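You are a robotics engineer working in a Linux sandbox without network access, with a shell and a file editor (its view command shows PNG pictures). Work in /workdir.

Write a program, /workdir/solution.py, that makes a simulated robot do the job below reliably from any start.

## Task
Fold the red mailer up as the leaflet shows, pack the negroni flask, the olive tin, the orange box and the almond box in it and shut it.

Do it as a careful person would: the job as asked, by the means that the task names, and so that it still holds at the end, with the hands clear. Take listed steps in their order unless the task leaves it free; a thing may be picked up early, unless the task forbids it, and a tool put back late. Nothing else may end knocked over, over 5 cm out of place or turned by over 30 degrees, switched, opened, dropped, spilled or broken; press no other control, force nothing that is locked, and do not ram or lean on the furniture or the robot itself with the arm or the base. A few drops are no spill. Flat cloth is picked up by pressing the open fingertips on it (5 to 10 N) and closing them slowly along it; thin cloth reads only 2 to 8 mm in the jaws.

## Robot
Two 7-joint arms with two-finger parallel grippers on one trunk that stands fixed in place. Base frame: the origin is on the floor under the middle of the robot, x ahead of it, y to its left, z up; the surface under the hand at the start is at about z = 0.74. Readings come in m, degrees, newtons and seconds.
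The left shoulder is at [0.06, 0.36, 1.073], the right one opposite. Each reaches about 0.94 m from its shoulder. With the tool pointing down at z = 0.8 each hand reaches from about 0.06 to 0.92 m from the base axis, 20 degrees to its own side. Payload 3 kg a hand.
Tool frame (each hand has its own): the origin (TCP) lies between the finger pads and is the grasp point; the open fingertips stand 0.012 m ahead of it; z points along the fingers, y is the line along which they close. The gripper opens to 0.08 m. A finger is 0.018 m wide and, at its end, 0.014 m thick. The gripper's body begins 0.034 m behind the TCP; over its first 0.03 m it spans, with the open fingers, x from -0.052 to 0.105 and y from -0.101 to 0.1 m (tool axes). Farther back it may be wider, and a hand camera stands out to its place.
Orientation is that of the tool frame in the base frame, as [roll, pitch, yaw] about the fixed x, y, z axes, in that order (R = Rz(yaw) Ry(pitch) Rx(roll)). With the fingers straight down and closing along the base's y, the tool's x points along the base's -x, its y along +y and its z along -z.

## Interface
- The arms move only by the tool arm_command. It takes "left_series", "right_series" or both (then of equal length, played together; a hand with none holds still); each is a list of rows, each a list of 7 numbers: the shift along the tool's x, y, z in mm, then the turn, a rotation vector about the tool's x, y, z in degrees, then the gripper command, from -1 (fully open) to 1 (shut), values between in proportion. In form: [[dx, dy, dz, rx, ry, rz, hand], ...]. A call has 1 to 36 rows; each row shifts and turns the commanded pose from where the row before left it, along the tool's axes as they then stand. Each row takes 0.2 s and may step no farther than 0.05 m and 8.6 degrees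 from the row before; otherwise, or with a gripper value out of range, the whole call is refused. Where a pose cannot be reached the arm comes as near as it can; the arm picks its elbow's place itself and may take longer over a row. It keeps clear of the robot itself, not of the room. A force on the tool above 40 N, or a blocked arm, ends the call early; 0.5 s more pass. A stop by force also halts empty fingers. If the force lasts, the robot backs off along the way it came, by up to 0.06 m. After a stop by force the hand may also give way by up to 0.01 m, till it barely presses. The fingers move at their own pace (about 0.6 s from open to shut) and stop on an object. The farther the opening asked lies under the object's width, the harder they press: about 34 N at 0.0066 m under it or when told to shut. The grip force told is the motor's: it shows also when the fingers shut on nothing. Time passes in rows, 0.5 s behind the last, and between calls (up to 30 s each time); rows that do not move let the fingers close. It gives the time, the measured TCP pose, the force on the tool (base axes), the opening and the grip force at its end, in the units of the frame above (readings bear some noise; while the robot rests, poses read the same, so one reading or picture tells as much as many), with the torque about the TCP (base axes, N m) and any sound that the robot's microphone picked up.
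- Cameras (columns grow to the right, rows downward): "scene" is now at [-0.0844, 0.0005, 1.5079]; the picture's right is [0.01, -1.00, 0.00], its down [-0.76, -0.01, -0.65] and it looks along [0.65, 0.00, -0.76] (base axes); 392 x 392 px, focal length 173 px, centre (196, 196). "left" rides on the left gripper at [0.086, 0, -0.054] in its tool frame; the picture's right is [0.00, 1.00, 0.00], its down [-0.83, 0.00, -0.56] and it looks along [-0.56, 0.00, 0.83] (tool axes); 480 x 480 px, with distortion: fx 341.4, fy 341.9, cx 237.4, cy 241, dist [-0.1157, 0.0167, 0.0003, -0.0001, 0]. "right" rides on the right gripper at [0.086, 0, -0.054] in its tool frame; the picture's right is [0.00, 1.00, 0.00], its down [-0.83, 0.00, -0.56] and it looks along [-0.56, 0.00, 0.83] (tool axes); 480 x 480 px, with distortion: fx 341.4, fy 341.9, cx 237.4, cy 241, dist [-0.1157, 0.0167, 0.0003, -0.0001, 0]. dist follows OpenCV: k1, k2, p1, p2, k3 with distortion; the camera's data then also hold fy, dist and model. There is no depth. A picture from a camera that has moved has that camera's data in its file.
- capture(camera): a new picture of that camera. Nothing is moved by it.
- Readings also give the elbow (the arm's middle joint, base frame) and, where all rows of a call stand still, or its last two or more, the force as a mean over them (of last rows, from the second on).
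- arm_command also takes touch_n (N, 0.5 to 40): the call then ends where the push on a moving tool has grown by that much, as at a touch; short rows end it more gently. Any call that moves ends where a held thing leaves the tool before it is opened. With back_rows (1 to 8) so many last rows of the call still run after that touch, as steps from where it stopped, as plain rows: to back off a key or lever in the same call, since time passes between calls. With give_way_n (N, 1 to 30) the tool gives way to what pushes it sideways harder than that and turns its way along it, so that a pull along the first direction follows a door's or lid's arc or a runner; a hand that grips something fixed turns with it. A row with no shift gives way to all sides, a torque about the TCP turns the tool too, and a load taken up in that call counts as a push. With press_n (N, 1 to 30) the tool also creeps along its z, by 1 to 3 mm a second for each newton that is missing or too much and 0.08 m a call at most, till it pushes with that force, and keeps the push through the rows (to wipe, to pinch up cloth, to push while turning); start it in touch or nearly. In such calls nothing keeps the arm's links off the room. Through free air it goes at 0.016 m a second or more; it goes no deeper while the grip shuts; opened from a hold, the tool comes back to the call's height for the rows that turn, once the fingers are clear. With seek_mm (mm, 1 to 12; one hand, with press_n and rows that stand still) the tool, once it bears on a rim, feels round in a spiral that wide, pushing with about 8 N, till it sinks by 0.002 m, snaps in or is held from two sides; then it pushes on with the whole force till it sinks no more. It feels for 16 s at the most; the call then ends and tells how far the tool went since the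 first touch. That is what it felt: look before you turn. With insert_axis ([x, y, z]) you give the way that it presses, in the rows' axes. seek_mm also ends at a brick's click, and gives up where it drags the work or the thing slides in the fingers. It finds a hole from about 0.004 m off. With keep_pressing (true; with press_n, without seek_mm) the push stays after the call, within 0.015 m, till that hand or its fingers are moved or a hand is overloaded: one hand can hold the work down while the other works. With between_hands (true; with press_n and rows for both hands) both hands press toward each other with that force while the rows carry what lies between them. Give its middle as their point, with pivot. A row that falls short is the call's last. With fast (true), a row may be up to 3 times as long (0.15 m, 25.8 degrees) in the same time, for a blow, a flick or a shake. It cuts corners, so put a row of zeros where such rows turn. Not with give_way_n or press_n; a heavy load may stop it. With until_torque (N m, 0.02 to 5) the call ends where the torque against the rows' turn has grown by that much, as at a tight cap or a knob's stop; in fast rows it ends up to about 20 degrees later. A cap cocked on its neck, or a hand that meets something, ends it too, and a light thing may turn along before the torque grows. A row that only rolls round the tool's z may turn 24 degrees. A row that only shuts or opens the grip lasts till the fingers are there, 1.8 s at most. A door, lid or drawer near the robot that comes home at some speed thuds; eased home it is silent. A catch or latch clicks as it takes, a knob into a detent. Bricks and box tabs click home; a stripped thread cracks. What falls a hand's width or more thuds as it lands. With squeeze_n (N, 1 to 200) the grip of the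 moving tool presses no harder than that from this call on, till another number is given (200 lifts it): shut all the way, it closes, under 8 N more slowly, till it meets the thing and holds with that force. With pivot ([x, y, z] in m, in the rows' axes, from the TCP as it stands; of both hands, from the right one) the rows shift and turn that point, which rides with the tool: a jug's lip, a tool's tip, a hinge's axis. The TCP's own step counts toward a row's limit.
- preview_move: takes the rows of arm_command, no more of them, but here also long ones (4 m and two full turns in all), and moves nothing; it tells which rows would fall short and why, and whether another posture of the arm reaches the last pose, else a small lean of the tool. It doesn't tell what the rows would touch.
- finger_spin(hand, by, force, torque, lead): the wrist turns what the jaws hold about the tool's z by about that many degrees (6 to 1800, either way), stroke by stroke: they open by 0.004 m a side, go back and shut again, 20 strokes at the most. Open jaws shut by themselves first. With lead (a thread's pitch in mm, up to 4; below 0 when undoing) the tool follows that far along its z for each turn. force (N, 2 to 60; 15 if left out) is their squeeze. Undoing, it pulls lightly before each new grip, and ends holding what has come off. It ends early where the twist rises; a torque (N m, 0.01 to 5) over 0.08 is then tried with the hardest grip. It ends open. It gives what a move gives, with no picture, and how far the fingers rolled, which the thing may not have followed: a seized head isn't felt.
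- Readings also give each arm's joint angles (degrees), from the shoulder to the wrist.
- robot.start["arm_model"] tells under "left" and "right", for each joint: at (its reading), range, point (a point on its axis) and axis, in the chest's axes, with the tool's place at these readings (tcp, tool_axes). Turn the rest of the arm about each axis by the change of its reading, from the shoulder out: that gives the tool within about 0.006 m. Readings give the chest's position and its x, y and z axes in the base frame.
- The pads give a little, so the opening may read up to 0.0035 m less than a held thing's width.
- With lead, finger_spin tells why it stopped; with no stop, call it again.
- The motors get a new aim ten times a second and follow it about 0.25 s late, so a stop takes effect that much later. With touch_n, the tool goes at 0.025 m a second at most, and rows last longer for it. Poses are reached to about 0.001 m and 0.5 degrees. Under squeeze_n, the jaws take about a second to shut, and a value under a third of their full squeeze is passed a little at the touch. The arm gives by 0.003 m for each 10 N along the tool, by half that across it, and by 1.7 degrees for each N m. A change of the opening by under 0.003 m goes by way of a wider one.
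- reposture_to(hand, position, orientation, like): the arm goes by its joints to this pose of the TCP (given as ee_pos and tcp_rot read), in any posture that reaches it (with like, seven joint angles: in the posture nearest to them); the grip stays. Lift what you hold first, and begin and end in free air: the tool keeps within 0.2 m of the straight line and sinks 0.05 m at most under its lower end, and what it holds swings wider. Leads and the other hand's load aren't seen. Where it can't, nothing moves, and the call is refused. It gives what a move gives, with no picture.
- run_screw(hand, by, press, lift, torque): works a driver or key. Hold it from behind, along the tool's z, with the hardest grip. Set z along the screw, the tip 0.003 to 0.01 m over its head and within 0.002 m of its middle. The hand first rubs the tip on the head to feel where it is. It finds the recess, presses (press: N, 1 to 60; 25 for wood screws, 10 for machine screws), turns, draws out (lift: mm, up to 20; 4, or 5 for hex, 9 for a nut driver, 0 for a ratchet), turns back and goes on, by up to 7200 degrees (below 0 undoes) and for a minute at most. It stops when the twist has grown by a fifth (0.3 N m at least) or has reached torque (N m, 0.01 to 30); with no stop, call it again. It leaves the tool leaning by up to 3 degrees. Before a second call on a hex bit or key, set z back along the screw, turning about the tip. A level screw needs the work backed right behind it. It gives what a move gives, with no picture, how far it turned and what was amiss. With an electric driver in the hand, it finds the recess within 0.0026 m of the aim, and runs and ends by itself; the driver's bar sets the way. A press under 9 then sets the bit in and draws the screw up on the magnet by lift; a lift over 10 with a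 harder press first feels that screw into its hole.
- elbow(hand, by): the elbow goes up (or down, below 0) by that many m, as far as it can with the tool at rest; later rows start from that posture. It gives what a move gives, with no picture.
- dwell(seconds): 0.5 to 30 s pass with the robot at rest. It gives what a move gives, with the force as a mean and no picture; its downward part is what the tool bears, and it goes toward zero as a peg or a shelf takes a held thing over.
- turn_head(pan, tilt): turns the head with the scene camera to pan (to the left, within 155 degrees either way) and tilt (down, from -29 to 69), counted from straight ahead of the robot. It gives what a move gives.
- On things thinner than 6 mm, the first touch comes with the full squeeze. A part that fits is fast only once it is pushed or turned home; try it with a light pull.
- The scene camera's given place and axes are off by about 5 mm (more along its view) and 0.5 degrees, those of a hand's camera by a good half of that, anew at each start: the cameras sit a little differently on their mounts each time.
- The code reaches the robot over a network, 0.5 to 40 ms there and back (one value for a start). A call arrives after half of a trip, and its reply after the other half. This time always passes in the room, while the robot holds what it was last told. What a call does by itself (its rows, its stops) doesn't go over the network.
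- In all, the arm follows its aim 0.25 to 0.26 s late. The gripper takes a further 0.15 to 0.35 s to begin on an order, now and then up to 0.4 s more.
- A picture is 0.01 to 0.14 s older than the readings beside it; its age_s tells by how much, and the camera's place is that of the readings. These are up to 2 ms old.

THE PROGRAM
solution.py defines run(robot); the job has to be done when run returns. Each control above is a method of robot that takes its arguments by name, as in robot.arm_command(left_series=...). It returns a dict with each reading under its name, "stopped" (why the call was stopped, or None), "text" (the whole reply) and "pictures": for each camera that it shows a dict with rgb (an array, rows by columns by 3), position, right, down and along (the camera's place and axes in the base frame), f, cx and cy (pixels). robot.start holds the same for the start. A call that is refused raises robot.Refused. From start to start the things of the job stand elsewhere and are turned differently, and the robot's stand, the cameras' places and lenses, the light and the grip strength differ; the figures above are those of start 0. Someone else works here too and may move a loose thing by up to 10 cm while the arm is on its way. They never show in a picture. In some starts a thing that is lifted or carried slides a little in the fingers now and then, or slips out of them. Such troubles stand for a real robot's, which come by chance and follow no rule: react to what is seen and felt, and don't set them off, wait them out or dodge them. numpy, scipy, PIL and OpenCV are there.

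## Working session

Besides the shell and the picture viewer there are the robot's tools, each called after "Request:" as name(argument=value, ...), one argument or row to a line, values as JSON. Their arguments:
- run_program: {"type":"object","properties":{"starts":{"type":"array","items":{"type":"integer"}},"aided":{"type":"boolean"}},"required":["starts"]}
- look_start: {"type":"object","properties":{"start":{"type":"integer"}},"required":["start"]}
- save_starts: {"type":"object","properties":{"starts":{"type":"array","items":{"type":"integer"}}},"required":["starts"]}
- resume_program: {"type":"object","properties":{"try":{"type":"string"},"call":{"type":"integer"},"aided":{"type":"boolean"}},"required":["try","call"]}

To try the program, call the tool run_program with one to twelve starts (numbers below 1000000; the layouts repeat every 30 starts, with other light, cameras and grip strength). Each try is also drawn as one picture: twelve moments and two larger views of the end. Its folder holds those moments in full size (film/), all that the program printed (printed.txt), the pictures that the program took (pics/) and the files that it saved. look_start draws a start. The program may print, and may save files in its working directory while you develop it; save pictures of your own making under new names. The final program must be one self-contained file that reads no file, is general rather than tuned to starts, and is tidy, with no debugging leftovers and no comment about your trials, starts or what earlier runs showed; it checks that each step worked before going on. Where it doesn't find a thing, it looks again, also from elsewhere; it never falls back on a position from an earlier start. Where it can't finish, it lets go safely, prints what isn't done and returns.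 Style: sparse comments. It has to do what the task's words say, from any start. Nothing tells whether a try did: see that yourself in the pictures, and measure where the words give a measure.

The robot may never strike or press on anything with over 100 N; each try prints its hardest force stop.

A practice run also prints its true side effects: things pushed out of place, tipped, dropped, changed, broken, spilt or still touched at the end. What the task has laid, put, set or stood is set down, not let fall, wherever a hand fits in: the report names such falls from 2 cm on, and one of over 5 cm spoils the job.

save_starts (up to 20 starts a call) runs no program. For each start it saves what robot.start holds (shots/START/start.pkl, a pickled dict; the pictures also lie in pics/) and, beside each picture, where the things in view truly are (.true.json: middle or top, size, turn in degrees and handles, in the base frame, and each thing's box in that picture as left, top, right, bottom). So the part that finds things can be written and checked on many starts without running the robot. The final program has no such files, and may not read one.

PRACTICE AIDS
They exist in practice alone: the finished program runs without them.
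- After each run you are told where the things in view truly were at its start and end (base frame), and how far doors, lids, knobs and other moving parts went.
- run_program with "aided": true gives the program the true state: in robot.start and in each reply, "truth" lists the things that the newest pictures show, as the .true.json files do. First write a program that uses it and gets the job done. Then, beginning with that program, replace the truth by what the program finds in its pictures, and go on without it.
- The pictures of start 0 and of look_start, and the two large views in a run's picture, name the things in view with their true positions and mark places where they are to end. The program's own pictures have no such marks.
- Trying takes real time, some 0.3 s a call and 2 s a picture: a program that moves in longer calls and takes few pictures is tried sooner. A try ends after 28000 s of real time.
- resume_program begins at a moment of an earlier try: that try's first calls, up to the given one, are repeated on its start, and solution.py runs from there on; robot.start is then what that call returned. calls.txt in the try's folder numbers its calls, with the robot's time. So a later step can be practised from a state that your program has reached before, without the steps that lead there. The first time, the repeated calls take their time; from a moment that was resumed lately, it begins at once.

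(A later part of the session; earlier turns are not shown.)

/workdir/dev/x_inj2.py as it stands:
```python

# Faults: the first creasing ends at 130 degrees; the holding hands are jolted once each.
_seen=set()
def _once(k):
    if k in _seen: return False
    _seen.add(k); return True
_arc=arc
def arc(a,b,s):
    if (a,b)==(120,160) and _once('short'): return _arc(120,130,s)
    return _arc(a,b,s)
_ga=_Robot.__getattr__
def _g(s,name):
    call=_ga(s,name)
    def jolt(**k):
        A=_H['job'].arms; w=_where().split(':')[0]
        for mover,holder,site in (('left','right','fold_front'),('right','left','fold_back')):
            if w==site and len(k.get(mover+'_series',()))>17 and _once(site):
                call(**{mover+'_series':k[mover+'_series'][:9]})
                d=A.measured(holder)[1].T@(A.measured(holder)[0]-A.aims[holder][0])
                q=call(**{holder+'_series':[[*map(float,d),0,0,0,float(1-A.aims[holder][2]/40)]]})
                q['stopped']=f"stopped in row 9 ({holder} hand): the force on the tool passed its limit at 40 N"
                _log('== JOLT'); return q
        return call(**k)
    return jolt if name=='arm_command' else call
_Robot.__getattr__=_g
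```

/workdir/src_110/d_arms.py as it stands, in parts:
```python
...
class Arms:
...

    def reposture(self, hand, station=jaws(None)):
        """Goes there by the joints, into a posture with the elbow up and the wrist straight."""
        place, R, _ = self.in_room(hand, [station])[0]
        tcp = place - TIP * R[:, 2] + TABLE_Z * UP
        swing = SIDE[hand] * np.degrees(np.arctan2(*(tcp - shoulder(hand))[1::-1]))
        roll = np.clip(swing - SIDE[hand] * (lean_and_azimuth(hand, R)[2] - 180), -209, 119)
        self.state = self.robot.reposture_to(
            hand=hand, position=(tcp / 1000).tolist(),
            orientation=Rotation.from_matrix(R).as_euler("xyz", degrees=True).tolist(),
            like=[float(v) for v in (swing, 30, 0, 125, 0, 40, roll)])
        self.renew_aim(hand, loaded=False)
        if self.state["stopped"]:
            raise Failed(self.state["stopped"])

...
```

```bash
cd /workdir; for s in 167 241; do echo "--- $s"; awk '/STEP 3/{p=1} p' runs/119_start$s/trace.txt | grep -v "slide\|look_at_blank\|FIT\|look_over\|rise\|FIND\|pinch\|carry" | cut -c1-190 | head -75; done
```

```text
--- 167
== STEP 3 fold the back wall call 131 real 229s robot 203s
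136 get_under_tuck:1178 R[-59 241 160]F[-1 0 0]w0 box[-1 -1 1]+0t0 
140 get_under_tuck:1186 L[-23 -88 135]F[1 -1 -1]w3 R[-40 306 55]F[1 0 1]w0 box[2 -13 110]-0t4 fw=44 
141 get_under_tuck:1188 box[1 -12 110]-0t4 
142 get_under_tuck:1190 R[-40 256 55]F[0 0 0]w0 box[1 -12 110]-0t4 
143 get_under_tuck:1192 L[-24 -61 41]F[0 -1 -1]w3 box[0 -1 23]+1t9 fw=96 
144 get_under_tuck:1193 L[-23 -60 31]F[-1 -1 -1]w3 box[2 -3 13]+1t10 bw=3 fw=101 
147 fold_back:1209 L[-152 -22 91]F[-1 0 0]w30 box[2 -6 11]+1t11 
148 hold_flat:1096<fold_back:1210 L[-150 -21 14]F[0 0 1]w30 box[2 -7 6]+1t5 l=6 
149 hold_flat:1097<fold_back:1210 L[-151 -22 8]F[1 0 4]w30 box[2 -8 3]+1t1 
150 hold_flat:1098<fold_back:1210 L[-151 -22 7]F[3 -1 13]w30 box[1 -8 2]-0t0 l=9 tf=3 
151 hold_flat:1099<fold_back:1210 L[-151 -22 7]F[7 -2 18]w30 box[1 -8 2]-0t0 
152 hold_flat:1099<fold_back:1210 L[-151 -22 7]F[6 -2 18]w30 box[1 -8 2]-0t0 
153 hold_flat:1099<fold_back:1210 L[-151 -22 7]F[3 0 17]w30 box[1 -8 2]-0t0 
154 fold_back:1215 L[-151 -22 7]F[2 -1 15]w30 R[-41 230 110]F[2 1 0]w0 box[1 -8 6]-0t1 lwt=3 l=13 
155 fold_back:1216 L[-151 -22 7]F[3 0 17]w30 R[-42 107 199]F[0 2 -1]w0 box[1 -8 2]-0t0 
156 fold_back:1217 L[-151 -22 7]F[2 -1 17]w30 R[-31 96 110]F[0 2 1]w0 box[1 -8 1]-0t0 bw=67 l=7 
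157 fold_back:1218 L[-151 -21 7]F[2 -1 17]w30 R[-30 41 61]F[1 2 1]w0 box[1 -8 1]-0t0 bw=105 l=2 
158 fold_back:1218 L[-151 -23 8]F[-2 -1 2]w30 box[1 -17 0]-2t0 bw=100 lwt=0 
== JOLT
159 fold_back:1218 L[-151 -22 7]F[6 -5 18]w30 box[-4 -36 1]-8t0 bw=86 
160 fold_back:1218 L[-151 -22 7]F[6 -4 18]w30 R[-32 19 36]F[0 2 4]w0 box[-4 -36 0]-8t0 bw=118 
161 ease_off:1103<fold_back:1223 L[-150 -21 11]F[-1 0 0]w30 R[-32 18 36]F[0 1 5]w0 box[-4 -36 0]-8t0 
162 ease_off:1104<fold_back:1223 L[-152 -22 23]F[-1 -1 -1]w30 box[-36 -113 1]-23t0 bw=75 lbe=-4 
163 hold_flat:1096<fold_back:1224 L[-196 -22 12]F[-1 1 0]w30 box[-39 -125 1]-19t0 bw=68 lbe=-1 
164 hold_flat:1097<fold_back:1224 L[-195 -22 7]F[0 0 0]w30 box[-40 -126 1]-19t0 
165 hold_flat:1098<fold_back:1224 L[-195 -22 6]F[2 -1 7]w30 box[-40 -126 1]-19t0 
166 hold_flat:1099<fold_back:1224 L[-195 -22 6]F[2 -1 10]w30 box[-40 -126 1]-19t0 
167 hold_flat:1099<fold_back:1224 L[-196 -21 6]F[3 -1 10]w31 box[-41 -126 1]-19t0 
168 hold_flat:1099<fold_back:1224 L[-196 -22 6]F[4 0 12]w30 box[-41 -126 1]-19t0 
169 fold_back:1225 L[-196 -22 6]F[0 1 9]w31 R[-31 8 3]F[10 13 22]w0 box[-43 -129 1]-20t0 bw=74 tf=-12 
170 fold_back:1226 L[-196 -22 6]F[0 0 8]w31 R[-29 96 105]F[1 -1 0]w0 box[-43 -129 1]-20t0 bw=56 
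171 ease_off:1103<fold_back:1227 L[-197 -21 10]F[0 1 0]w30 box[-43 -129 1]-20t0 
172 ease_off:1104<fold_back:1227 L[-195 -22 31]F[0 0 0]w30 box[-43 -129 1]-20t0 
173 fold_back:1228 L[-113 -91 149]F[-1 -1 0]w40 R[-38 203 286]F[0 -1 0]w0 box[-43 -129 1]-20t0 
 LOC 175 back [48, 73, 84, 48] n=22 err[0.2 -0.8]-0.1 f=89 b=56 lbe=1 rbe=-12
== LET GO Failed("the back panel doesn't stay folded")
177 release:803 L[640 242 149]F[0 1 0]w72 box[570 280 1]+160t0 
178 let_go:813 L[638 258 227]F[1 0 0]w72 R[566 -35 362]F[-1 1 0]w0 box[570 280 1]+160t0 
181 take_stock:820 L[520 300 365]F[-1 0 0]w72 box[570 280 1]+160t0 
182 take_stock:820 R[520 -300 365]F[1 0 1]w0 box[570 280 1]+160t0 
 LOC 188 back [46, 91, 53, 36] n=2 err[-1.4 -1.7]-0.5 f=87 b=56 lbe=-1 rbe=6
189 fold_back:1209 L[-151 -20 90]F[1 0 0]w30 box[-1 -2 1]-1t0 
190 hold_flat:1096<fold_back:1210 L[-152 -22 14]F[0 -1 0]w30 box[-1 -2 1]-1t0 
191 hold_flat:1097<fold_back:1210 L[-150 -23 8]F[0 -1 1]w30 box[-1 -2 1]-1t0 
192 hold_flat:1098<fold_back:1210 L[-152 -22 8]F[5 -1 13]w30 box[-3 -1 1]-1t0 
193 hold_flat:1099<fold_back:1210 L[-152 -22 8]F[4 -2 15]w30 box[-3 -1 1]-1t0 
194 hold_flat:1099<fold_back:1210 L[-152 -22 8]F[5 -2 18]w30 box[-3 -1 1]-1t0 
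195 fold_back:1214 L[-152 -22 8]F[3 -1 16]w30 R[-40 254 54]F[-1 0 0]w0 box[-3 -1 1]-1t0 
196 fold_back:1215 L[-152 -22 8]F[4 -1 17]w30 R[-40 230 109]F[-1 1 0]w0 box[-3 -1 1]-1t0 
197 fold_back:1216 L[-152 -22 8]F[4 -2 17]w30 R[-39 108 198]F[0 0 1]w0 box[-3 -1 1]-1t0 bw=78 
198 fold_back:1217 L[-152 -22 8]F[5 0 16]w30 R[-31 97 110]F[-1 0 -1]w0 box[-3 -1 1]-1t0 bw=72 
199 fold_back:1218 L[-153 -22 8]F[3 0 17]w30 R[-29 28 41]F[-2 3 3]w0 box[-4 -1 1]-1t0 bw=134 llw=-7 l=-2 right hand out of reach, approached as far as the arm can: row 17 (row 17: the arm wo
200 ease_off:1103<fold_back:1223 L[-152 -22 11]F[-1 0 -1]w30 R[-29 27 42]F[1 2 4]w0 box[-2 -4 0]+0t0 
201 ease_off:1104<fold_back:1223 L[-152 -22 22]F[1 0 0]w30 box[-1 -5 0]+0t0 llw=-1 
202 hold_flat:1096<fold_back:1224 L[-195 -21 13]F[0 0 -1]w30 box[-2 -6 0]+0t0 bw=131 
203 hold_flat:1097<fold_back:1224 L[-196 -24 6]F[-1 1 1]w30 box[-2 -6 0]+0t0 
204 hold_flat:1098<fold_back:1224 L[-196 -24 6]F[4 2 8]w30 box[-2 -6 0]+0t0 
205 hold_flat:1099<fold_back:1224 L[-196 -24 6]F[5 1 11]w30 R[-29 27 41]F[-1 1 3]w0 box[-2 -6 0]+0t0 
206 hold_flat:1099<fold_back:1224 L[-196 -24 6]F[4 0 12]w30 box[-2 -6 1]+0t0 
207 fold_back:1225 L[-196 -24 6]F[0 0 10]w30 R[-29 15 27]F[2 5 20]w0 box[-2 -7 0]+0t0 bw=148 lbe=-26 rbe=-26 
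208 fold_back:1226 L[-196 -24 6]F[2 0 12]w30 R[-30 100 104]F[0 -1 2]w0 box[-2 -8 1]-1t0 bw=82 lbe=-10 rbe=-10 
209 ease_off:1103<fold_back:1227 L[-196 -26 9]F[0 -1 0]w30 box[-1 -9 1]+0t0 
210 ease_off:1104<fold_back:1227 L[-197 -24 30]F[1 0 0]w30 box[-1 -9 1]+0t0 
211 fold_back:1228 L[-110 -90 153]F[0 0 0]w40 R[-41 199 287]F[-1 -1 0]w0 box[-1 -9 1]+0t0 
 LOC 213 back [49, 86, 87, 46] n=2 err[-0.2 -0.7]+0.1 f=90 b=80 lbe=-4 rbe=-10
== DONE call 213 real 409s robot 353s
--- 241
== STEP 3 fold the back wall call 139 real 231s robot 208s
144 get_under_tuck:1178 L[-26 -59 27]F[1 0 3]w3 R[-60 241 160]F[0 0 0]w0 box[-3 1 1]+1t0 
148 get_under_tuck:1186 L[-26 -85 133]F[1 0 0]w3 R[-40 306 56]F[0 -1 1]w0 box[-2 -8 110]+0t3 fw=45 
149 get_under_tuck:1188 box[-2 -8 109]+0t3 
150 get_under_tuck:1190 R[-40 255 55]F[0 -1 0]w0 box[-2 -8 109]+0t3 
151 get_under_tuck:1192 L[-23 -62 38]F[-2 -1 0]w3 box[1 -2 21]-0t10 fw=96 
152 get_under_tuck:1193 L[-24 -59 28]F[0 -1 2]w3 box[0 -1 12]-0t11 bw=3 fw=100 
155 fold_back:1209 L[-150 -22 93]F[0 -1 0]w30 box[1 -5 12]-0t11 lfe=-28 
156 hold_flat:1096<fold_back:1210 L[-151 -22 13]F[-1 0 1]w30 box[1 -7 5]-0t4 l=7 
157 hold_flat:1097<fold_back:1210 L[-152 -22 9]F[1 1 4]w30 box[1 -8 3]-0t1 
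158 hold_flat:1098<fold_back:1210 L[-152 -22 8]F[5 -1 13]w30 box[1 -8 2]-0t0 l=9 tf=3 
159 hold_flat:1099<fold_back:1210 L[-153 -22 8]F[6 -1 19]w30 box[0 -8 1]-0t0 
160 hold_flat:1099<fold_back:1210 L[-152 -22 8]F[7 -2 21]w30 box[0 -8 1]-0t0 
161 fold_back:1215 L[-153 -22 7]F[8 -2 22]w30 R[-41 228 108]F[0 1 0]w0 box[0 -8 4]+0t1 l=13 
162 fold_back:1216 L[-153 -22 8]F[7 -1 20]w30 R[-39 110 197]F[0 1 0]w0 box[0 -8 1]+0t0 
163 fold_back:1217 L[-153 -22 7]F[6 0 20]w30 R[-32 97 108]F[0 2 0]w0 box[0 -8 1]+0t0 bw=66 l=7 
164 fold_back:1218 L[-153 -22 7]F[5 0 20]w30 R[-30 41 61]F[0 1 4]w0 box[0 -8 1]+0t0 bw=105 l=2 
165 fold_back:1218 L[-155 -23 8]F[-1 0 4]w30 box[-3 -25 1]-4t0 bw=93 
== JOLT
166 fold_back:1218 L[-155 -23 7]F[-4 -5 18]w30 box[-3 -25 1]-4t0 
167 fold_back:1218 L[-155 -23 7]F[-4 -3 19]w30 box[-3 -25 1]-4t0 
168 fold_back:1218 L[-155 -23 7]F[-2 -4 21]w30 box[-3 -25 1]-4t0 
169 fold_back:1218 L[-155 -23 7]F[0 -6 23]w30 R[-32 17 35]F[-2 1 3]w0 box[-3 -25 1]-4t0 bw=129 
170 ease_off:1103<fold_back:1223 L[-154 -23 11]F[0 0 -1]w30 R[-31 17 35]F[0 1 4]w0 box[-2 -26 1]-4t0 
171 ease_off:1104<fold_back:1223 L[-155 -23 23]F[0 -1 0]w30 R[-31 17 34]F[0 0 4]w0 box[-2 -27 1]-3t0 
172 hold_flat:1096<fold_back:1224 L[-195 -23 12]F[0 1 0]w30 R[-31 17 34]F[1 1 4]w0 box[-2 -27 1]-3t0 
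173 hold_flat:1097<fold_back:1224 L[-195 -22 6]F[-1 0 0]w30 R[-31 17 34]F[1 1 3]w0 box[-2 -27 1]-3t0 
174 hold_flat:1098<fold_back:1224 L[-195 -22 6]F[4 -1 10]w30 R[-31 18 34]F[0 1 3]w0 box[-2 -27 1]-3t0 
175 hold_flat:1099<fold_back:1224 L[-195 -22 6]F[1 -1 9]w30 R[-31 18 34]F[0 0 4]w0 box[-2 -27 1]-3t0 
176 hold_flat:1099<fold_back:1224 L[-195 -22 6]F[3 -1 12]w30 R[-31 18 34]F[0 1 4]w0 box[-2 -27 1]-3t0 
177 fold_back:1225 L[-195 -22 6]F[2 -2 10]w30 R[-31 9 23]F[5 3 23]w0 box[-2 -27 0]-3t0 bw=147 lbe=-22 rbe=-22 
178 fold_back:1226 L[-195 -22 6]F[4 -1 13]w30 R[-29 100 105]F[0 0 0]w0 box[-2 -27 1]-3t0 bw=80 lbe=-7 
179 ease_off:1103<fold_back:1227 L[-196 -22 10]F[1 0 0]w30 box[-2 -27 1]-3t0 
180 ease_off:1104<fold_back:1227 L[-195 -22 31]F[-1 0 -1]w30 box[-2 -27 1]-3t0 
181 fold_back:1228 L[-110 -90 149]F[0 0 2]w40 R[-41 201 291]F[0 -1 0]w0 box[-2 -27 1]-3t0 fw=85 
 LOC 183 back [44, 74, 86, 39] n=2 err[-2.3 -0.7]+0.2 f=90 b=80 lbe=-4 rbe=-6
== DONE call 183 real 326s robot 275s
```

```bash
cd /workdir; cp src_110/d_arms.py src/d_arms.py; sed -i 's/def reposture(self, hand, station=jaws(None)):/def reposture(self, hand, station):/' src/d_arms.py; grep -n "reposture(" src/*.py; diff -r src src_110; EXP=dev/x_inj2.py SCENE=0 dev/b 3
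```

```text
src/d_arms.py:161:    def reposture(self, hand, station):
src/e_job.py:158:            self.arms.reposture(hand, at(x, -m * y, z, tool(azimuth, -lean)))
src/e_job.py:451:            arms.reposture(hand, self.over_blank(hand))
src/e_job.py:470:        arms.reposture("left", at(-25, -62, 150, tool(180)))
diff -r src/b_shapes.py src_110/b_shapes.py
52c52
<         "front": (82, states(("front", "left front ear", "right front ear"), (0, 0, 0), (40, 0, 0), (85, -24, -24))),
---
>         "front": (65, states(("front", "left front ear", "right front ear"), (0, 0, 0), (40, 0, 0), (85, -24, -24))),
diff -r src/d_arms.py src_110/d_arms.py
161c161
<     def reposture(self, hand, station):
---
>     def reposture(self, hand, station=jaws(None)):
diff -r src/e_job.py src_110/e_job.py
112,114d111
<     def stands(self, wall):
<         return self.folds.get(wall, 0) > 60
< 
120,121c117,118
<                 # These two can look right from afar and still need pressing home.
<                 if fold in ("front", "lid") or not self.made(fold):
---
>                 # A lid that only looks shut from above is pressed again.
>                 if fold == "lid" or not self.made(fold):
160c157
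<         self.locate(views, fold, *(wall for wall in ("front", "back") if self.stands(wall) and wall != fold))
---
>         self.locate(views, fold, *(wall for wall in ("front", "back") if self.made(wall) and wall != fold))
263c260
<         if self.stands("front") and abs(x) < 235 and abs(y) < 200:
---
>         if self.made("front") and abs(x) < 235 and abs(y) < 200:
354,357d350
<     def over_blank(self, hand, azimuth=90):
<         x, y = np.clip(to_room(self.mailer, MIDDLE)[:2], (430, -110), (640, 110))
<         return at(x + 50 * cosd(azimuth), y - 165 * SIDE[hand], 215, tool(-azimuth * SIDE[hand]), 0)
< 
360a354,355
>         x, y, _ = to_room(self.mailer, MIDDLE)
>         x, y = np.clip(x, 430, 640), np.clip(y, -110, 110)
363c358,359
<             arms.move(**{hand: [self.over_blank(hand, azimuth)] for hand in HANDS}, step=48)
---
>             arms.move(left=[at(x + 50 * cosd(azimuth), y + 165, 215, tool(azimuth), 0)],
>                       right=[at(x + 50 * cosd(azimuth), y - 165, 215, tool(-azimuth), 0)], step=48)
449d444
<         arms.frame = ROOM
451c446
<             arms.reposture(hand, self.over_blank(hand))
---
>             arms.reposture(hand)
459,461c454,455
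<         # The holding hand is turned aside to keep the two wrists apart.
<         arms.move(left=[at(x, -140, 60, tool(270, 18), 0)], right=[at(-25, 45, 60, tool(115, 33), 80)])
<         self.hold_flat("right", -20, 22, 115, 33, 80, 18)
---
>         arms.move(left=[at(x, -140, 60, tool(270, 18), 0)], right=[at(-10, 40, 60, tool(90, 33), 80)])
>         self.hold_flat("right", -12, 15, 90, 33, 80, 18)
```

Request:
run_program(
  starts=[172,167,241],
  aided=true,
)

```text
start 172: the program ran to its end; ended at 259 s after 159 calls; force stops 0; side effects: none; picture: runs/120_start172/film.png
truly, at the start (base frame, m): red mailer middle [0.557, -0.022, 0.741], turned -168.0 degrees; negroni flask middle [0.416, 0.326, 0.749], turned 128.0 degrees; red mailer inside top [0.558, -0.026, 0.743], turned -168.0 degrees; olive tin middle [0.64, 0.281, 0.749], turned -6.0 degrees; orange box middle [0.397, -0.212, 0.749], turned 54.0 degrees; almond box middle [0.386, -0.331, 0.75], turned 0.0 degrees; red mailer tuck flap middle [0.612, -0.275, 0.741], turned to -0.0 degrees (shut 90.0, open 0.0); red mailer lid middle [0.594, -0.194, 0.741], turned to -0.0 degrees (shut 90.0, open 0.0); red mailer right lid wing middle [0.488, -0.218, 0.741], turned to 0.0 degrees (shut 90.0, open 0.0); red mailer left lid wing middle [0.7, -0.172, 0.741], turned to 0.0 degrees (shut 90.0, open 0.0); red mailer back wall middle [0.576, -0.109, 0.741], turned to -0.0 degrees (shut 90.0, open 0.0); red mailer left front ear middle [0.657, 0.089, 0.741], turned to -0.0 degrees (shut 90.0, open 0.0); red mailer right back ear middle [0.457, -0.133, 0.741], turned to 0.0 degrees (shut 90.0, open 0.0); red mailer left back ear middle [0.694, -0.082, 0.741], turned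 to 0.0 degrees (shut 90.0, open 0.0); red mailer front wall middle [0.538, 0.064, 0.741], turned to 0.0 degrees (shut 90.0, open 0.0); red mailer left outer wall middle [0.682, 0.005, 0.741], turned to -0.0 degrees (shut 90.0, open 0.0)
truly, at the end (base frame, m): red mailer middle [0.423, -0.112, 0.742], turned 171.0 degrees; negroni flask middle [0.547, 0.455, 0.749], turned 180.0 degrees; red mailer inside top [0.422, -0.116, 0.743], turned 171.0 degrees; olive tin middle [0.415, 0.456, 0.749], turned 0.0 degrees; orange box middle [0.419, -0.454, 0.749], turned 0.0 degrees; almond box middle [0.54, -0.455, 0.75], turned 0.0 degrees; red mailer front wall middle [0.433, -0.053, 0.771], turned to 88.2 degrees (shut 90.0, open 0.0); red mailer left front ear middle [0.55, -0.059, 0.769], turned to -31.6 degrees (shut 90.0, open 0.0); red mailer right front ear middle [0.319, -0.021, 0.769], turned to -30.3 degrees (shut 90.0, open 0.0); red mailer left lid wing middle [0.501, -0.304, 0.742], turned to 1.1 degrees (shut 90.0, open 0.0); red mailer lid middle [0.394, -0.286, 0.742], turned to -0.0 degrees (shut 90.0, open 0.0); red mailer tuck flap middle [0.38, -0.368, 0.742], turned to 0.3 degrees (shut 90.0, open 0.0); red mailer left outer wall middle [0.549, -0.133, 0.742], turned to 0.0 degrees (shut 90.0, open 0.0); red mailer back wall middle [0.408, -0.2, 0.742], turned to 0.0 degrees (shut 90.0, open 0.0); red mailer left back ear middle [0.528, -0.218, 0.742], turned to 1.1 degrees (shut 90.0, open 0.0); red mailer left wall top middle [0.581, -0.139, 0.742], turned to -0.1 degrees (shut 90.0, open 0.0)
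truly, parts that move: red mailer tuck flap turns from 90 (shut) to 0 (open) degrees: -0 at the start, -0 to 0.3 on the way, 0.3 at the end; red mailer lid turns from 90 (shut) to 0 (open) degrees: -0 at the start, -0 to 0.1 on the way, -0 at the end; red mailer right lid wing turns from 90 (shut) to 0 (open) degrees: 0 at the start, 0 to 0.2 on the way, 0.2 at the end; red mailer left lid wing turns from 90 (shut) to 0 (open) degrees: 0 at the start, 0 to 1.3 on the way, 1.1 at the end; red mailer back wall turns from 90 (shut) to 0 (open) degrees: -0 at the start, -0.1 to 1.7 on the way, 0 at the end; red mailer left front ear turns from 90 (shut) to 0 (open) degrees: -0 at the start, -63.5 to 0.1 on the way, -31.6 at the end; red mailer right back ear turns from 90 (shut) to 0 (open) degrees: 0 at the start, 0 to 0.1 on the way, 0.1 at the end; red mailer left back ear turns from 90 (shut) to 0 (open) degrees: 0 at the start, 0 to 1.3 on the way, 1.1 at the end
Trouble: stopped in row 9 (right hand): the force on the tool passed its limit at 40 N
Trouble: the front panel doesn't stay folded
Trouble: the mailer doesn't look as it should
FAILED fold the front wall the mailer doesn't look as it should

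start 167: the program ran to its end; ended at 435 s after 245 calls; force stops 0; side effects: none; picture: runs/120_start167/film.png
truly, at the start (base frame, m): red mailer middle [0.614, -0.158, 0.741], turned -89.0 degrees; negroni flask middle [0.583, 0.148, 0.749], turned 19.0 degrees; red mailer inside top [0.618, -0.158, 0.743], turned -89.0 degrees; olive tin middle [0.763, 0.081, 0.749], turned 68.0 degrees; orange box middle [0.796, -0.448, 0.749], turned -156.0 degrees; almond box middle [0.692, -0.44, 0.75], turned 15.0 degrees; red mailer right front ear middle [0.53, -0.281, 0.741], turned to -0.0 degrees (shut 90.0, open 0.0); red mailer right wall top middle [0.618, -0.319, 0.741], turned to 0.0 degrees (shut 90.0, open 0.0); red mailer right inner wall middle [0.618, -0.351, 0.741], turned to 0.0 degrees (shut 90.0, open 0.0); red mailer right outer wall middle [0.617, -0.286, 0.741], turned to -0.0 degrees (shut 90.0, open 0.0); red mailer front wall middle [0.526, -0.16, 0.741], turned to 0.0 degrees (shut 90.0, open 0.0); red mailer left inner wall middle [0.61, 0.035, 0.741], turned to 0.0 degrees (shut 90.0, open 0.0); red mailer left wall top middle [0.611, 0.003, 0.741], turned to 0.0 degrees (shut 90.0, open 0.0); red mailer left outer wall middle [0.612, -0.03, 0.741], turned to -0.0 degrees (shut 90.0, open 0.0); red mailer left front ear middle [0.525, -0.039, 0.741], turned to -0.0 degrees (shut 90.0, open 0.0); red mailer right back ear middle [0.704, -0.277, 0.741], turned to 0.0 degrees (shut 90.0, open 0.0)
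truly, at the end (base frame, m): red mailer middle [0.56, 0.232, 0.741], turned 134.0 degrees; negroni flask middle [0.554, 0.455, 0.749], turned 0.0 degrees; red mailer inside top [0.557, 0.229, 0.743], turned 134.0 degrees; olive tin middle [0.688, 0.456, 0.749], turned -180.0 degrees; red mailer left front ear middle [0.695, 0.198, 0.768], turned to -21.7 degrees (shut 90.0, open 0.0); red mailer front wall middle [0.605, 0.277, 0.77], turned to 81.0 degrees (shut 90.0, open 0.0); red mailer tuck flap middle [0.509, 0.183, 0.941], turned to 0.6 degrees (shut 90.0, open 0.0); red mailer left lid wing middle [0.588, 0.108, 0.859], turned to -1.4 degrees (shut 90.0, open 0.0); red mailer lid middle [0.512, 0.186, 0.858], turned to 1.0 degrees (shut 90.0, open 0.0); red mailer left outer wall middle [0.649, 0.14, 0.742], turned to 0.0 degrees (shut 90.0, open 0.0); red mailer left wall top middle [0.672, 0.117, 0.742], turned to -0.1 degrees (shut 90.0, open 0.0); red mailer back wall middle [0.516, 0.19, 0.771], turned to 85.8 degrees (shut 90.0, open 0.0); red mailer left back ear middle [0.596, 0.099, 0.769], turned to -13.5 degrees (shut 90.0, open 0.0); red mailer right front ear middle [0.532, 0.37, 0.767], turned to -28.7 degrees (shut 90.0, open 0.0); red mailer left inner wall middle [0.694, 0.094, 0.741], turned to 0.1 degrees (shut 90.0, open 0.0); red mailer right lid wing middle [0.436, 0.264, 0.859], turned to 0.2 degrees (shut 90.0, open 0.0)
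truly, parts that move: red mailer right front ear turns from 90 (shut) to 0 (open) degrees: -0 at the start, -60.1 to 0.1 on the way, -28.7 at the end; red mailer right wall top turns from 90 (shut) to 0 (open) degrees: 0 at the start, 0 to 0.4 on the way, 0.3 at the end; red mailer right inner wall turns from 90 (shut) to 0 (open) degrees: 0 at the start, 0 to 0 on the way, -0 at the end; red mailer right outer wall turns from 90 (shut) to 0 (open) degrees: -0 at the start, -1.4 to -0 on the way, -0.8 at the end; red mailer front wall turns from 90 (shut) to 0 (open) degrees: 0 at the start, 0 to 155.6 on the way, 81 at the end; red mailer left inner wall turns from 90 (shut) to 0 (open) degrees: 0 at the start, 0 to 0.9 on the way, 0.1 at the end; red mailer left wall top turns from 90 (shut) to 0 (open) degrees: 0 at the start, -0.5 to 2.6 on the way, -0.1 at the end; red mailer left outer wall turns from 90 (shut) to 0 (open) degrees: -0 at the start, -1.9 to 0.3 on the way, 0 at the end
Trouble: stopped in row 9 (right hand): the force on the tool passed its limit at 40 N
Trouble: the front panel doesn't stay folded
Trouble: stopped in row 9 (left hand): the force on the tool passed its limit at 40 N
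Trouble while letting go: the left hand fell short of its aim
Trouble: the finger has missed the back wall
Trouble while letting go: stopped in row 4 (left hand): the arm was blocked (arm near the other arm); the commanded pose is now the measured one
Trouble while letting go: the left hand fell short of its aim
Trouble while letting go: the right hand fell short of its aim

start 241: the program ran to its end; ended at 382 s after 227 calls; force stops 0; side effects: none; picture: runs/120_start241/film.png
truly, at the start (base frame, m): red mailer middle [0.524, 0.119, 0.741], turned -124.0 degrees; negroni flask middle [0.482, 0.385, 0.749], turned 120.0 degrees; red mailer inside top [0.527, 0.117, 0.743], turned -124.0 degrees; olive tin middle [0.627, 0.371, 0.749], turned 56.0 degrees; orange box middle [0.628, -0.357, 0.749], turned -168.0 degrees; almond box middle [0.502, -0.233, 0.75], turned 27.0 degrees; red mailer left front ear middle [0.518, 0.268, 0.741], turned to -0.0 degrees (shut 90.0, open 0.0); red mailer left outer wall middle [0.595, 0.226, 0.741], turned to -0.0 degrees (shut 90.0, open 0.0); red mailer left wall top middle [0.613, 0.253, 0.741], turned to 0.0 degrees (shut 90.0, open 0.0); red mailer left inner wall middle [0.631, 0.28, 0.741], turned to 0.0 degrees (shut 90.0, open 0.0); red mailer front wall middle [0.45, 0.168, 0.741], turned to 0.0 degrees (shut 90.0, open 0.0); red mailer right lid wing middle [0.61, -0.069, 0.741], turned to 0.0 degrees (shut 90.0, open 0.0); red mailer right back ear middle [0.529, -0.03, 0.741], turned to 0.0 degrees (shut 90.0, open 0.0); red mailer right inner wall middle [0.416, -0.041, 0.741], turned to 0.0 degrees (shut 90.0, open 0.0); red mailer left back ear middle [0.663, 0.171, 0.741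], turned to 0.0 degrees (shut 90.0, open 0.0); red mailer right wall top middle [0.434, -0.014, 0.741], turned to 0.0 degrees (shut 90.0, open 0.0)
truly, at the end (base frame, m): red mailer middle [0.453, 0.251, 0.741], turned 157.0 degrees; negroni flask middle [0.542, 0.455, 0.749], turned -180.0 degrees; red mailer inside top [0.452, 0.248, 0.743], turned 157.0 degrees; olive tin middle [0.671, 0.456, 0.749], turned 0.0 degrees; orange box middle [0.546, -0.454, 0.749], turned 180.0 degrees; almond box middle [0.424, -0.456, 0.75], turned 0.0 degrees; red mailer left front ear middle [0.592, 0.275, 0.767], turned to -24.5 degrees (shut 90.0, open 0.0); red mailer front wall middle [0.478, 0.311, 0.77], turned to 78.5 degrees (shut 90.0, open 0.0); red mailer left lid wing middle [0.53, 0.153, 0.859], turned to -10.2 degrees (shut 90.0, open 0.0); red mailer tuck flap middle [0.432, 0.2, 0.941], turned to 0.7 degrees (shut 90.0, open 0.0); red mailer left outer wall middle [0.572, 0.202, 0.742], turned to 0.0 degrees (shut 90.0, open 0.0); red mailer lid middle [0.431, 0.198, 0.858], turned to 1.0 degrees (shut 90.0, open 0.0); red mailer left wall top middle [0.602, 0.19, 0.742], turned to -0.2 degrees (shut 90.0, open 0.0); red mailer left inner wall middle [0.632, 0.177, 0.742], turned to 0.2 degrees (shut 90.0, open 0.0); red mailer left back ear middle [0.536, 0.142, 0.77], turned to -24.2 degrees (shut 90.0, open 0.0); red mailer back wall middle [0.431, 0.197, 0.771], turned to 90.2 degrees (shut 90.0, open 0.0)
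truly, parts that move: red mailer left front ear turns from 90 (shut) to 0 (open) degrees: -0 at the start, -59.7 to 0.1 on the way, -24.5 at the end; red mailer left outer wall turns from 90 (shut) to 0 (open) degrees: -0 at the start, -2.1 to 0.4 on the way, 0 at the end; red mailer left wall top turns from 90 (shut) to 0 (open) degrees: 0 at the start, -0.2 to 1.7 on the way, -0.2 at the end; red mailer left inner wall turns from 90 (shut) to 0 (open) degrees: 0 at the start, 0 to 1.1 on the way, 0.2 at the end; red mailer front wall turns from 90 (shut) to 0 (open) degrees: 0 at the start, 0 to 155.4 on the way, 78.5 at the end; red mailer right lid wing turns from 90 (shut) to 0 (open) degrees: 0 at the start, -0.2 to 0.2 on the way, -0.2 at the end; red mailer right back ear turns from 90 (shut) to 0 (open) degrees: 0 at the start, 0 to 0.3 on the way, 0.2 at the end; red mailer right inner wall turns from 90 (shut) to 0 (open) degrees: 0 at the start, 0 to 0 on the way, -0 at the end
Trouble: stopped in row 9 (right hand): the force on the tool passed its limit at 40 N
Trouble: the front panel doesn't stay folded
Trouble: stopped in row 9 (left hand): the force on the tool passed its limit at 40 N
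```

```bash
cd /workdir; s=172; awk '/STEP 2/{p=1} p' runs/120_start$s/trace.txt | grep -v "slide\|look_at_blank\|FIT\|look_over\|rise\|FIND\|pinch\|carry\|hold_flat" | cut -c1-190 | tail -48; echo; s=167; awk '/STEP 3/{p=1} p' runs/120_start$s/trace.txt | grep -v "slide\|look_at_blank\|FIT\|look_over\|FIND\|pinch\|carry\|hold_flat\|get_under" | cut -c1-300 | tail -42; ls runs/120_start172/pics | tail -8
```

```text
80 fold_front:1100 R[430 -275 215]F[0 1 0]w0 box[394 -80 1]+178t0 
81 fold_front:1109 L[102 -141 59]F[-1 -1 1]w0 R[-23 45 63]F[0 0 0]w80 box[-1 0 1]-1t0 
86 fold_front:1111 L[99 -121 -20]F[2 -3 0]w0 R[-22 22 8]F[2 0 16]w80 box[-1 0 0]-1t0 
87 fold_front:1112 L[86 -106 31]F[6 -4 -2]w0 R[-25 24 8]F[-7 3 12]w79 box[-7 3 1]-3t0 fw=47 
88 fold_front:1112 L[84 -105 32]F[3 -2 -1]w0 R[-24 24 10]F[-2 2 5]w80 box[-9 8 3]-2t2 fw=40 
== JOLT
== LET GO Failed('stopped in row 9 (right hand): the force on the tool passed its limit at 40 N')
90 release:790 L[311 26 32]F[-3 3 -2]w0 R[417 -105 10]F[1 -2 5]w80 box[402 -88 3]+177t2 
91 let_go:800 L[314 51 109]F[0 0 0]w0 R[433 -143 74]F[0 -1 0]w80 box[405 -97 1]+178t0 fw=20 
94 take_stock:807 L[520 300 364]F[0 0 -1]w0 box[405 -97 1]+178t0 
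95 take_stock:807 R[520 -300 365]F[-1 -1 0]w80 box[405 -97 1]+178t0 
 LOC 101 front [82, 82, 65] n=2 err[-1.4 0. ]+0.1 f=19 lfe=2 rfe=3
102 fold_front:1100 L[431 55 215]F[0 0 0]w0 box[405 -97 1]+178t0 
103 fold_front:1100 R[430 -275 215]F[-1 0 -1]w0 box[405 -97 1]+178t0 
104 fold_front:1109 L[112 -140 61]F[0 1 1]w0 R[-24 41 61]F[0 0 1]w80 box[-1 0 1]+0t0 
109 fold_front:1111 L[114 -120 -19]F[0 1 0]w0 R[-19 23 8]F[4 -1 18]w80 box[-1 0 0]+0t0 
110 fold_front:1112 L[70 -46 43]F[3 -4 1]w0 R[-23 26 8]F[-4 4 17]w80 box[-21 14 1]-8t0 fw=116 rfe=7 
111 fold_front:1113 L[70 -38 37]F[2 -1 4]w0 R[-23 26 8]F[-4 5 15]w80 box[-21 14 1]-8t0 fw=128 row=-3 
112 fold_front:1114 L[70 -38 37]F[2 -2 4]w0 R[-23 26 8]F[-4 5 16]w80 box[-21 13 1]-8t0 
113 fold_front:1115 L[71 -88 44]F[0 0 0]w0 R[-23 26 8]F[-3 6 17]w80 box[-20 13 0]-8t0 fw=73 rfe=1 
114 ease_off:1090<fold_front:1116 R[-22 28 10]F[0 1 0]w80 box[-20 13 1]-8t0 row=-0 
115 ease_off:1091<fold_front:1116 R[-23 25 34]F[-1 0 -1]w80 box[-20 13 1]-8t0 
116 fold_front:1117 L[113 -108 132]F[0 0 1]w36 R[-60 201 188]F[0 0 1]w0 box[-20 13 1]-8t0 
117 fold_front:1119 L[-25 -63 150]F[0 0 0]w36 box[-20 13 1]-8t0 
 LOC 119 front [57, 62, 78] n=2 err[-0.8 -0.6]-0.5 f=75 lfe=-6 rfe=-12
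== LET GO Failed("the front panel doesn't stay folded")
121 release:790 L[430 -35 150]F[0 0 0]w68 box[423 -111 1]+170t0 
122 let_go:800 L[430 -36 230]F[0 0 -1]w68 R[456 -300 269]F[0 0 0]w0 box[423 -111 1]+170t0 
125 take_stock:807 L[520 300 365]F[0 0 0]w68 box[423 -111 1]+170t0 
126 take_stock:807 R[520 -299 364]F[-1 0 0]w0 box[423 -111 1]+170t0 
 LOC 132 front [73, 76, 89] n=2 err[-2.3 0.9]-0.4 f=77 lfe=-4 rfe=-2
133 fold_front:1100 L[430 55 215]F[0 0 0]w0 box[423 -111 1]+170t0 
134 fold_front:1100 R[431 -274 215]F[1 0 0]w0 box[423 -111 1]+170t0 
135 fold_front:1109 L[144 -139 61]F[-1 0 -1]w0 R[-25 48 60]F[0 0 0]w80 box[-2 1 1]-0t0 
141 fold_front:1111 L[147 -122 -21]F[0 -1 0]w0 R[-20 21 8]F[3 -1 19]w80 box[-2 1 0]-0t0 
142 fold_front:1112 L[71 -43 40]F[1 -2 1]w0 R[-20 21 8]F[3 -1 22]w80 box[-2 1 0]-0t0 fw=121 
143 fold_front:1113 L[71 -22 23]F[5 -9 17]w0 R[-20 22 8]F[1 1 20]w80 box[-2 2 0]+1t0 fw=152 lfe=-43 rfe=-43 
144 fold_front:1114 L[71 -21 19]F[1 -4 11]w0 R[-20 22 8]F[1 1 19]w80 box[-2 2 0]+1t0 fw=156 lfe=-64 rfe=-60 
145 fold_front:1115 L[71 -84 45]F[0 0 0]w0 R[-20 22 8]F[3 1 19]w80 box[-2 2 0]+1t0 fw=88 lfe=-32 rfe=-30 
146 ease_off:1090<fold_front:1116 R[-20 22 12]F[1 0 0]w80 box[-2 2 1]+1t0 
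147 ease_off:1091<fold_front:1116 R[-22 22 33]F[0 -1 0]w80 box[-2 2 1]+1t0 
148 fold_front:1117 L[147 -110 135]F[0 -1 -1]w36 R[-58 200 190]F[0 1 0]w0 box[-2 2 1]+1t0 
149 fold_front:1119 L[-25 -63 150]F[0 0 0]w36 box[-2 2 1]+1t0 
 LOC 151 front [20, 21, 22] n=35 err[-2.5 1.9]+0.6 f=77 lfe=-4 rfe=-2
== LET GO Failed("the mailer doesn't look as it should")
153 release:790 L[456 -52 150]F[-1 0 0]w68 box[423 -112 1]+171t0 
154 let_go:800 L[456 -53 231]F[1 1 -1]w68 R[446 -316 269]F[0 0 0]w0 box[423 -112 1]+171t0 
== FAILED the mailer doesn't look as it should

181 fold_back:1203 L[-152 -21 7]F[3 -2 17]w30 R[-39 109 199]F[-1 1 -1]w0 box[0 -6 4]+0t0 
182 fold_back:1204 L[-152 -21 7]F[2 -1 18]w30 R[-31 98 110]F[0 2 0]w0 box[0 -6 1]+0t0 bw=67 l=7 
183 fold_back:1205 L[-152 -21 7]F[3 0 17]w30 R[-31 42 60]F[-1 2 2]w0 box[0 -6 0]+0t0 bw=106 l=2 
184 fold_back:1205 L[-152 -19 8]F[0 0 2]w30 box[-9 -42 1]-10t0 bw=82 
== JOLT
== LET GO Failed('stopped in row 9 (left hand): the force on the tool passed its limit at 40 N')
186 release:790 L[679 169 8]F[-1 0 2]w62 box[549 223 1]+161t0 bw=71 
187 let_go:800 L[714 170 66]F[-1 0 -1]w62 R[555 54 116]F[-1 2 0]w0 box[558 240 0]+168t0 bw=55 left hand out of reach, approached as far as the arm can: row 8 (row 8: the arm is stretched; short by 0.011 m and 0.0 degrees) 
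188 rise:893<let_go:800 L[711 172 190]F[0 -1 0]w62 box[558 243 0]+169t0 bw=49 left hand out of reach, approached as far as the arm can: row 4 (row 4: the arm is stretched; short by 0.029 m and 0.0 degrees) 
189 rise:893<let_go:800 R[556 55 329]F[0 0 0]w0 box[556 227 43]+169t45 bw=45 
190 take_stock:807 L[520 301 365]F[1 -1 -1]w62 box[556 227 43]+169t45 
191 take_stock:807 R[520 -300 365]F[1 0 0]w0 box[556 227 43]+169t45 
 LOC 197 back [52, 52, 8, 95] n=22 err[-1.1 16. ]-0.1 f=88 b=45 lbe=0 rbe=0
198 fold_back:1196 L[-150 -21 90]F[1 0 1]w30 box[-15 21 20]-19t19 lfe=-21 
203 fold_back:1201 L[-150 -22 5]F[6 2 12]w30 R[-38 256 56]F[-1 0 0]w0 box[1 17 18]-22t17 
204 fold_back:1202 L[-150 -22 5]F[6 0 11]w30 R[-40 229 110]F[1 0 -1]w0 box[1 17 18]-22t17 
205 fold_back:1203 L[-150 -22 5]F[6 0 12]w30 R[-41 110 197]F[1 -1 1]w0 box[1 17 18]-22t17 
206 fold_back:1204 L[-150 -22 5]F[6 1 12]w30 R[-31 98 109]F[0 0 0]w0 box[1 17 18]-22t17 bw=27 l=-1 
207 fold_back:1205 L[-150 -22 5]F[6 -1 11]w30 R[-29 17 32]F[0 -1 0]w0 box[1 17 18]-22t17 bw=32 
== LET GO Failed('the finger has missed the back wall')
209 release:790 L[710 236 5]F[1 0 0]w62 box[552 226 16]+143t16 fw=82 lfe=-25 
210 let_go:800 L[718 234 14]F[0 1 1]w62 R[584 215 48]F[0 0 1]w0 box[550 225 23]+145t22 left hand out of reach, approached as far as the arm can: row 3 (row 3: the arm is stretched; short by 0.005 m and 0.0 degrees) STOP stopped in row 4 (left hand): the arm was blocked (arm near the other arm); the 
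211 rise:893<let_go:800 L[715 233 221]F[-1 1 1]w62 box[548 228 29]+148t28 left hand out of reach, approached as far as the arm can: row 6 (row 6: the arm is stretched; short by 0.03 m and 0.0 degrees) 
212 rise:893<let_go:800 R[582 214 178]F[1 -1 -1]w0 box[546 230 33]+151t34 right hand out of reach, approached as far as the arm can: row 4 (row 4: the arm would meet the other arm; short by 0.012 m and 0.0 degrees) 
213 take_stock:807 L[521 300 365]F[0 0 0]w62 box[546 230 33]+151t34 
214 take_stock:807 R[520 -300 366]F[0 1 0]w0 box[546 230 33]+151t34 
 LOC 220 back [18, 9, 9, 94] n=2 err[-1.2 7.7]-0.2 f=81 b=33 lbe=0 rbe=0
221 fold_back:1196 L[-151 -20 91]F[1 0 0]w30 box[-12 10 24]-9t24 lfe=-22 
226 fold_back:1201 L[-152 -23 7]F[3 1 15]w30 R[-41 257 54]F[0 0 1]w0 box[-13 11 1]-12t0 
227 fold_back:1202 L[-152 -23 7]F[4 0 14]w30 R[-40 229 110]F[0 -1 0]w0 box[-13 11 1]-12t0 bw=40 
228 fold_back:1203 L[-152 -23 7]F[3 1 13]w30 R[-40 109 197]F[1 1 0]w0 box[-13 10 1]-12t0 l=4 
229 fold_back:1204 L[-152 -23 7]F[3 1 14]w30 R[-29 98 109]F[1 0 0]w0 box[-13 10 1]-12t0 bw=80 
230 fold_back:1205 L[-153 -24 7]F[0 -1 13]w30 R[-31 27 45]F[-1 5 6]w0 box[-13 4 0]-15t0 bw=138 lbe=-4 llw=-9 l=-1 right hand out of reach, approached as far as the arm can: row 16 (row 16: the arm would meet the other arm; short by 0.004 m and 1.0 degrees) 
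231 ease_off:1090<fold_back:1210 L[-152 -25 11]F[-1 -1 0]w30 R[-31 27 45]F[0 2 6]w0 box[-12 2 0]-15t0 
232 ease_off:1091<fold_back:1210 L[-152 -24 22]F[-1 0 0]w30 R[-30 27 45]F[1 2 7]w0 box[-12 2 0]-15t0 lfe=-18 l=-4 
239 fold_back:1212 L[-195 -22 5]F[4 1 10]w30 R[-33 18 32]F[-1 8 20]w0 box[-14 1 0]-16t0 bw=150 lbe=-32 llw=-10 
240 fold_back:1213 L[-196 -22 4]F[0 1 9]w30 R[-29 100 104]F[1 1 -1]w0 box[-13 -1 1]-17t0 bw=86 lbe=-14 llw=-1 
241 ease_off:1090<fold_back:1214 L[-194 -22 6]F[0 -1 -1]w30 box[-13 -1 0]-17t0 
242 ease_off:1091<fold_back:1214 L[-194 -23 30]F[0 -1 0]w30 box[-13 -1 0]-17t0 
243 fold_back:1215 L[-111 -89 150]F[1 0 1]w40 R[-41 202 289]F[0 0 1]w0 box[-13 -1 0]-17t0 
 LOC 245 back [48, 57, 92, 49] n=2 err[-0.1 -0.8]-0.3 f=85 b=86 lbe=-15 rbe=-16
== DONE call 245 real 492s robot 435s
182_scene.json
182_scene.png
187_scene.json
187_scene.png
188_left.json
188_left.png
189_right.json
189_right.png
```

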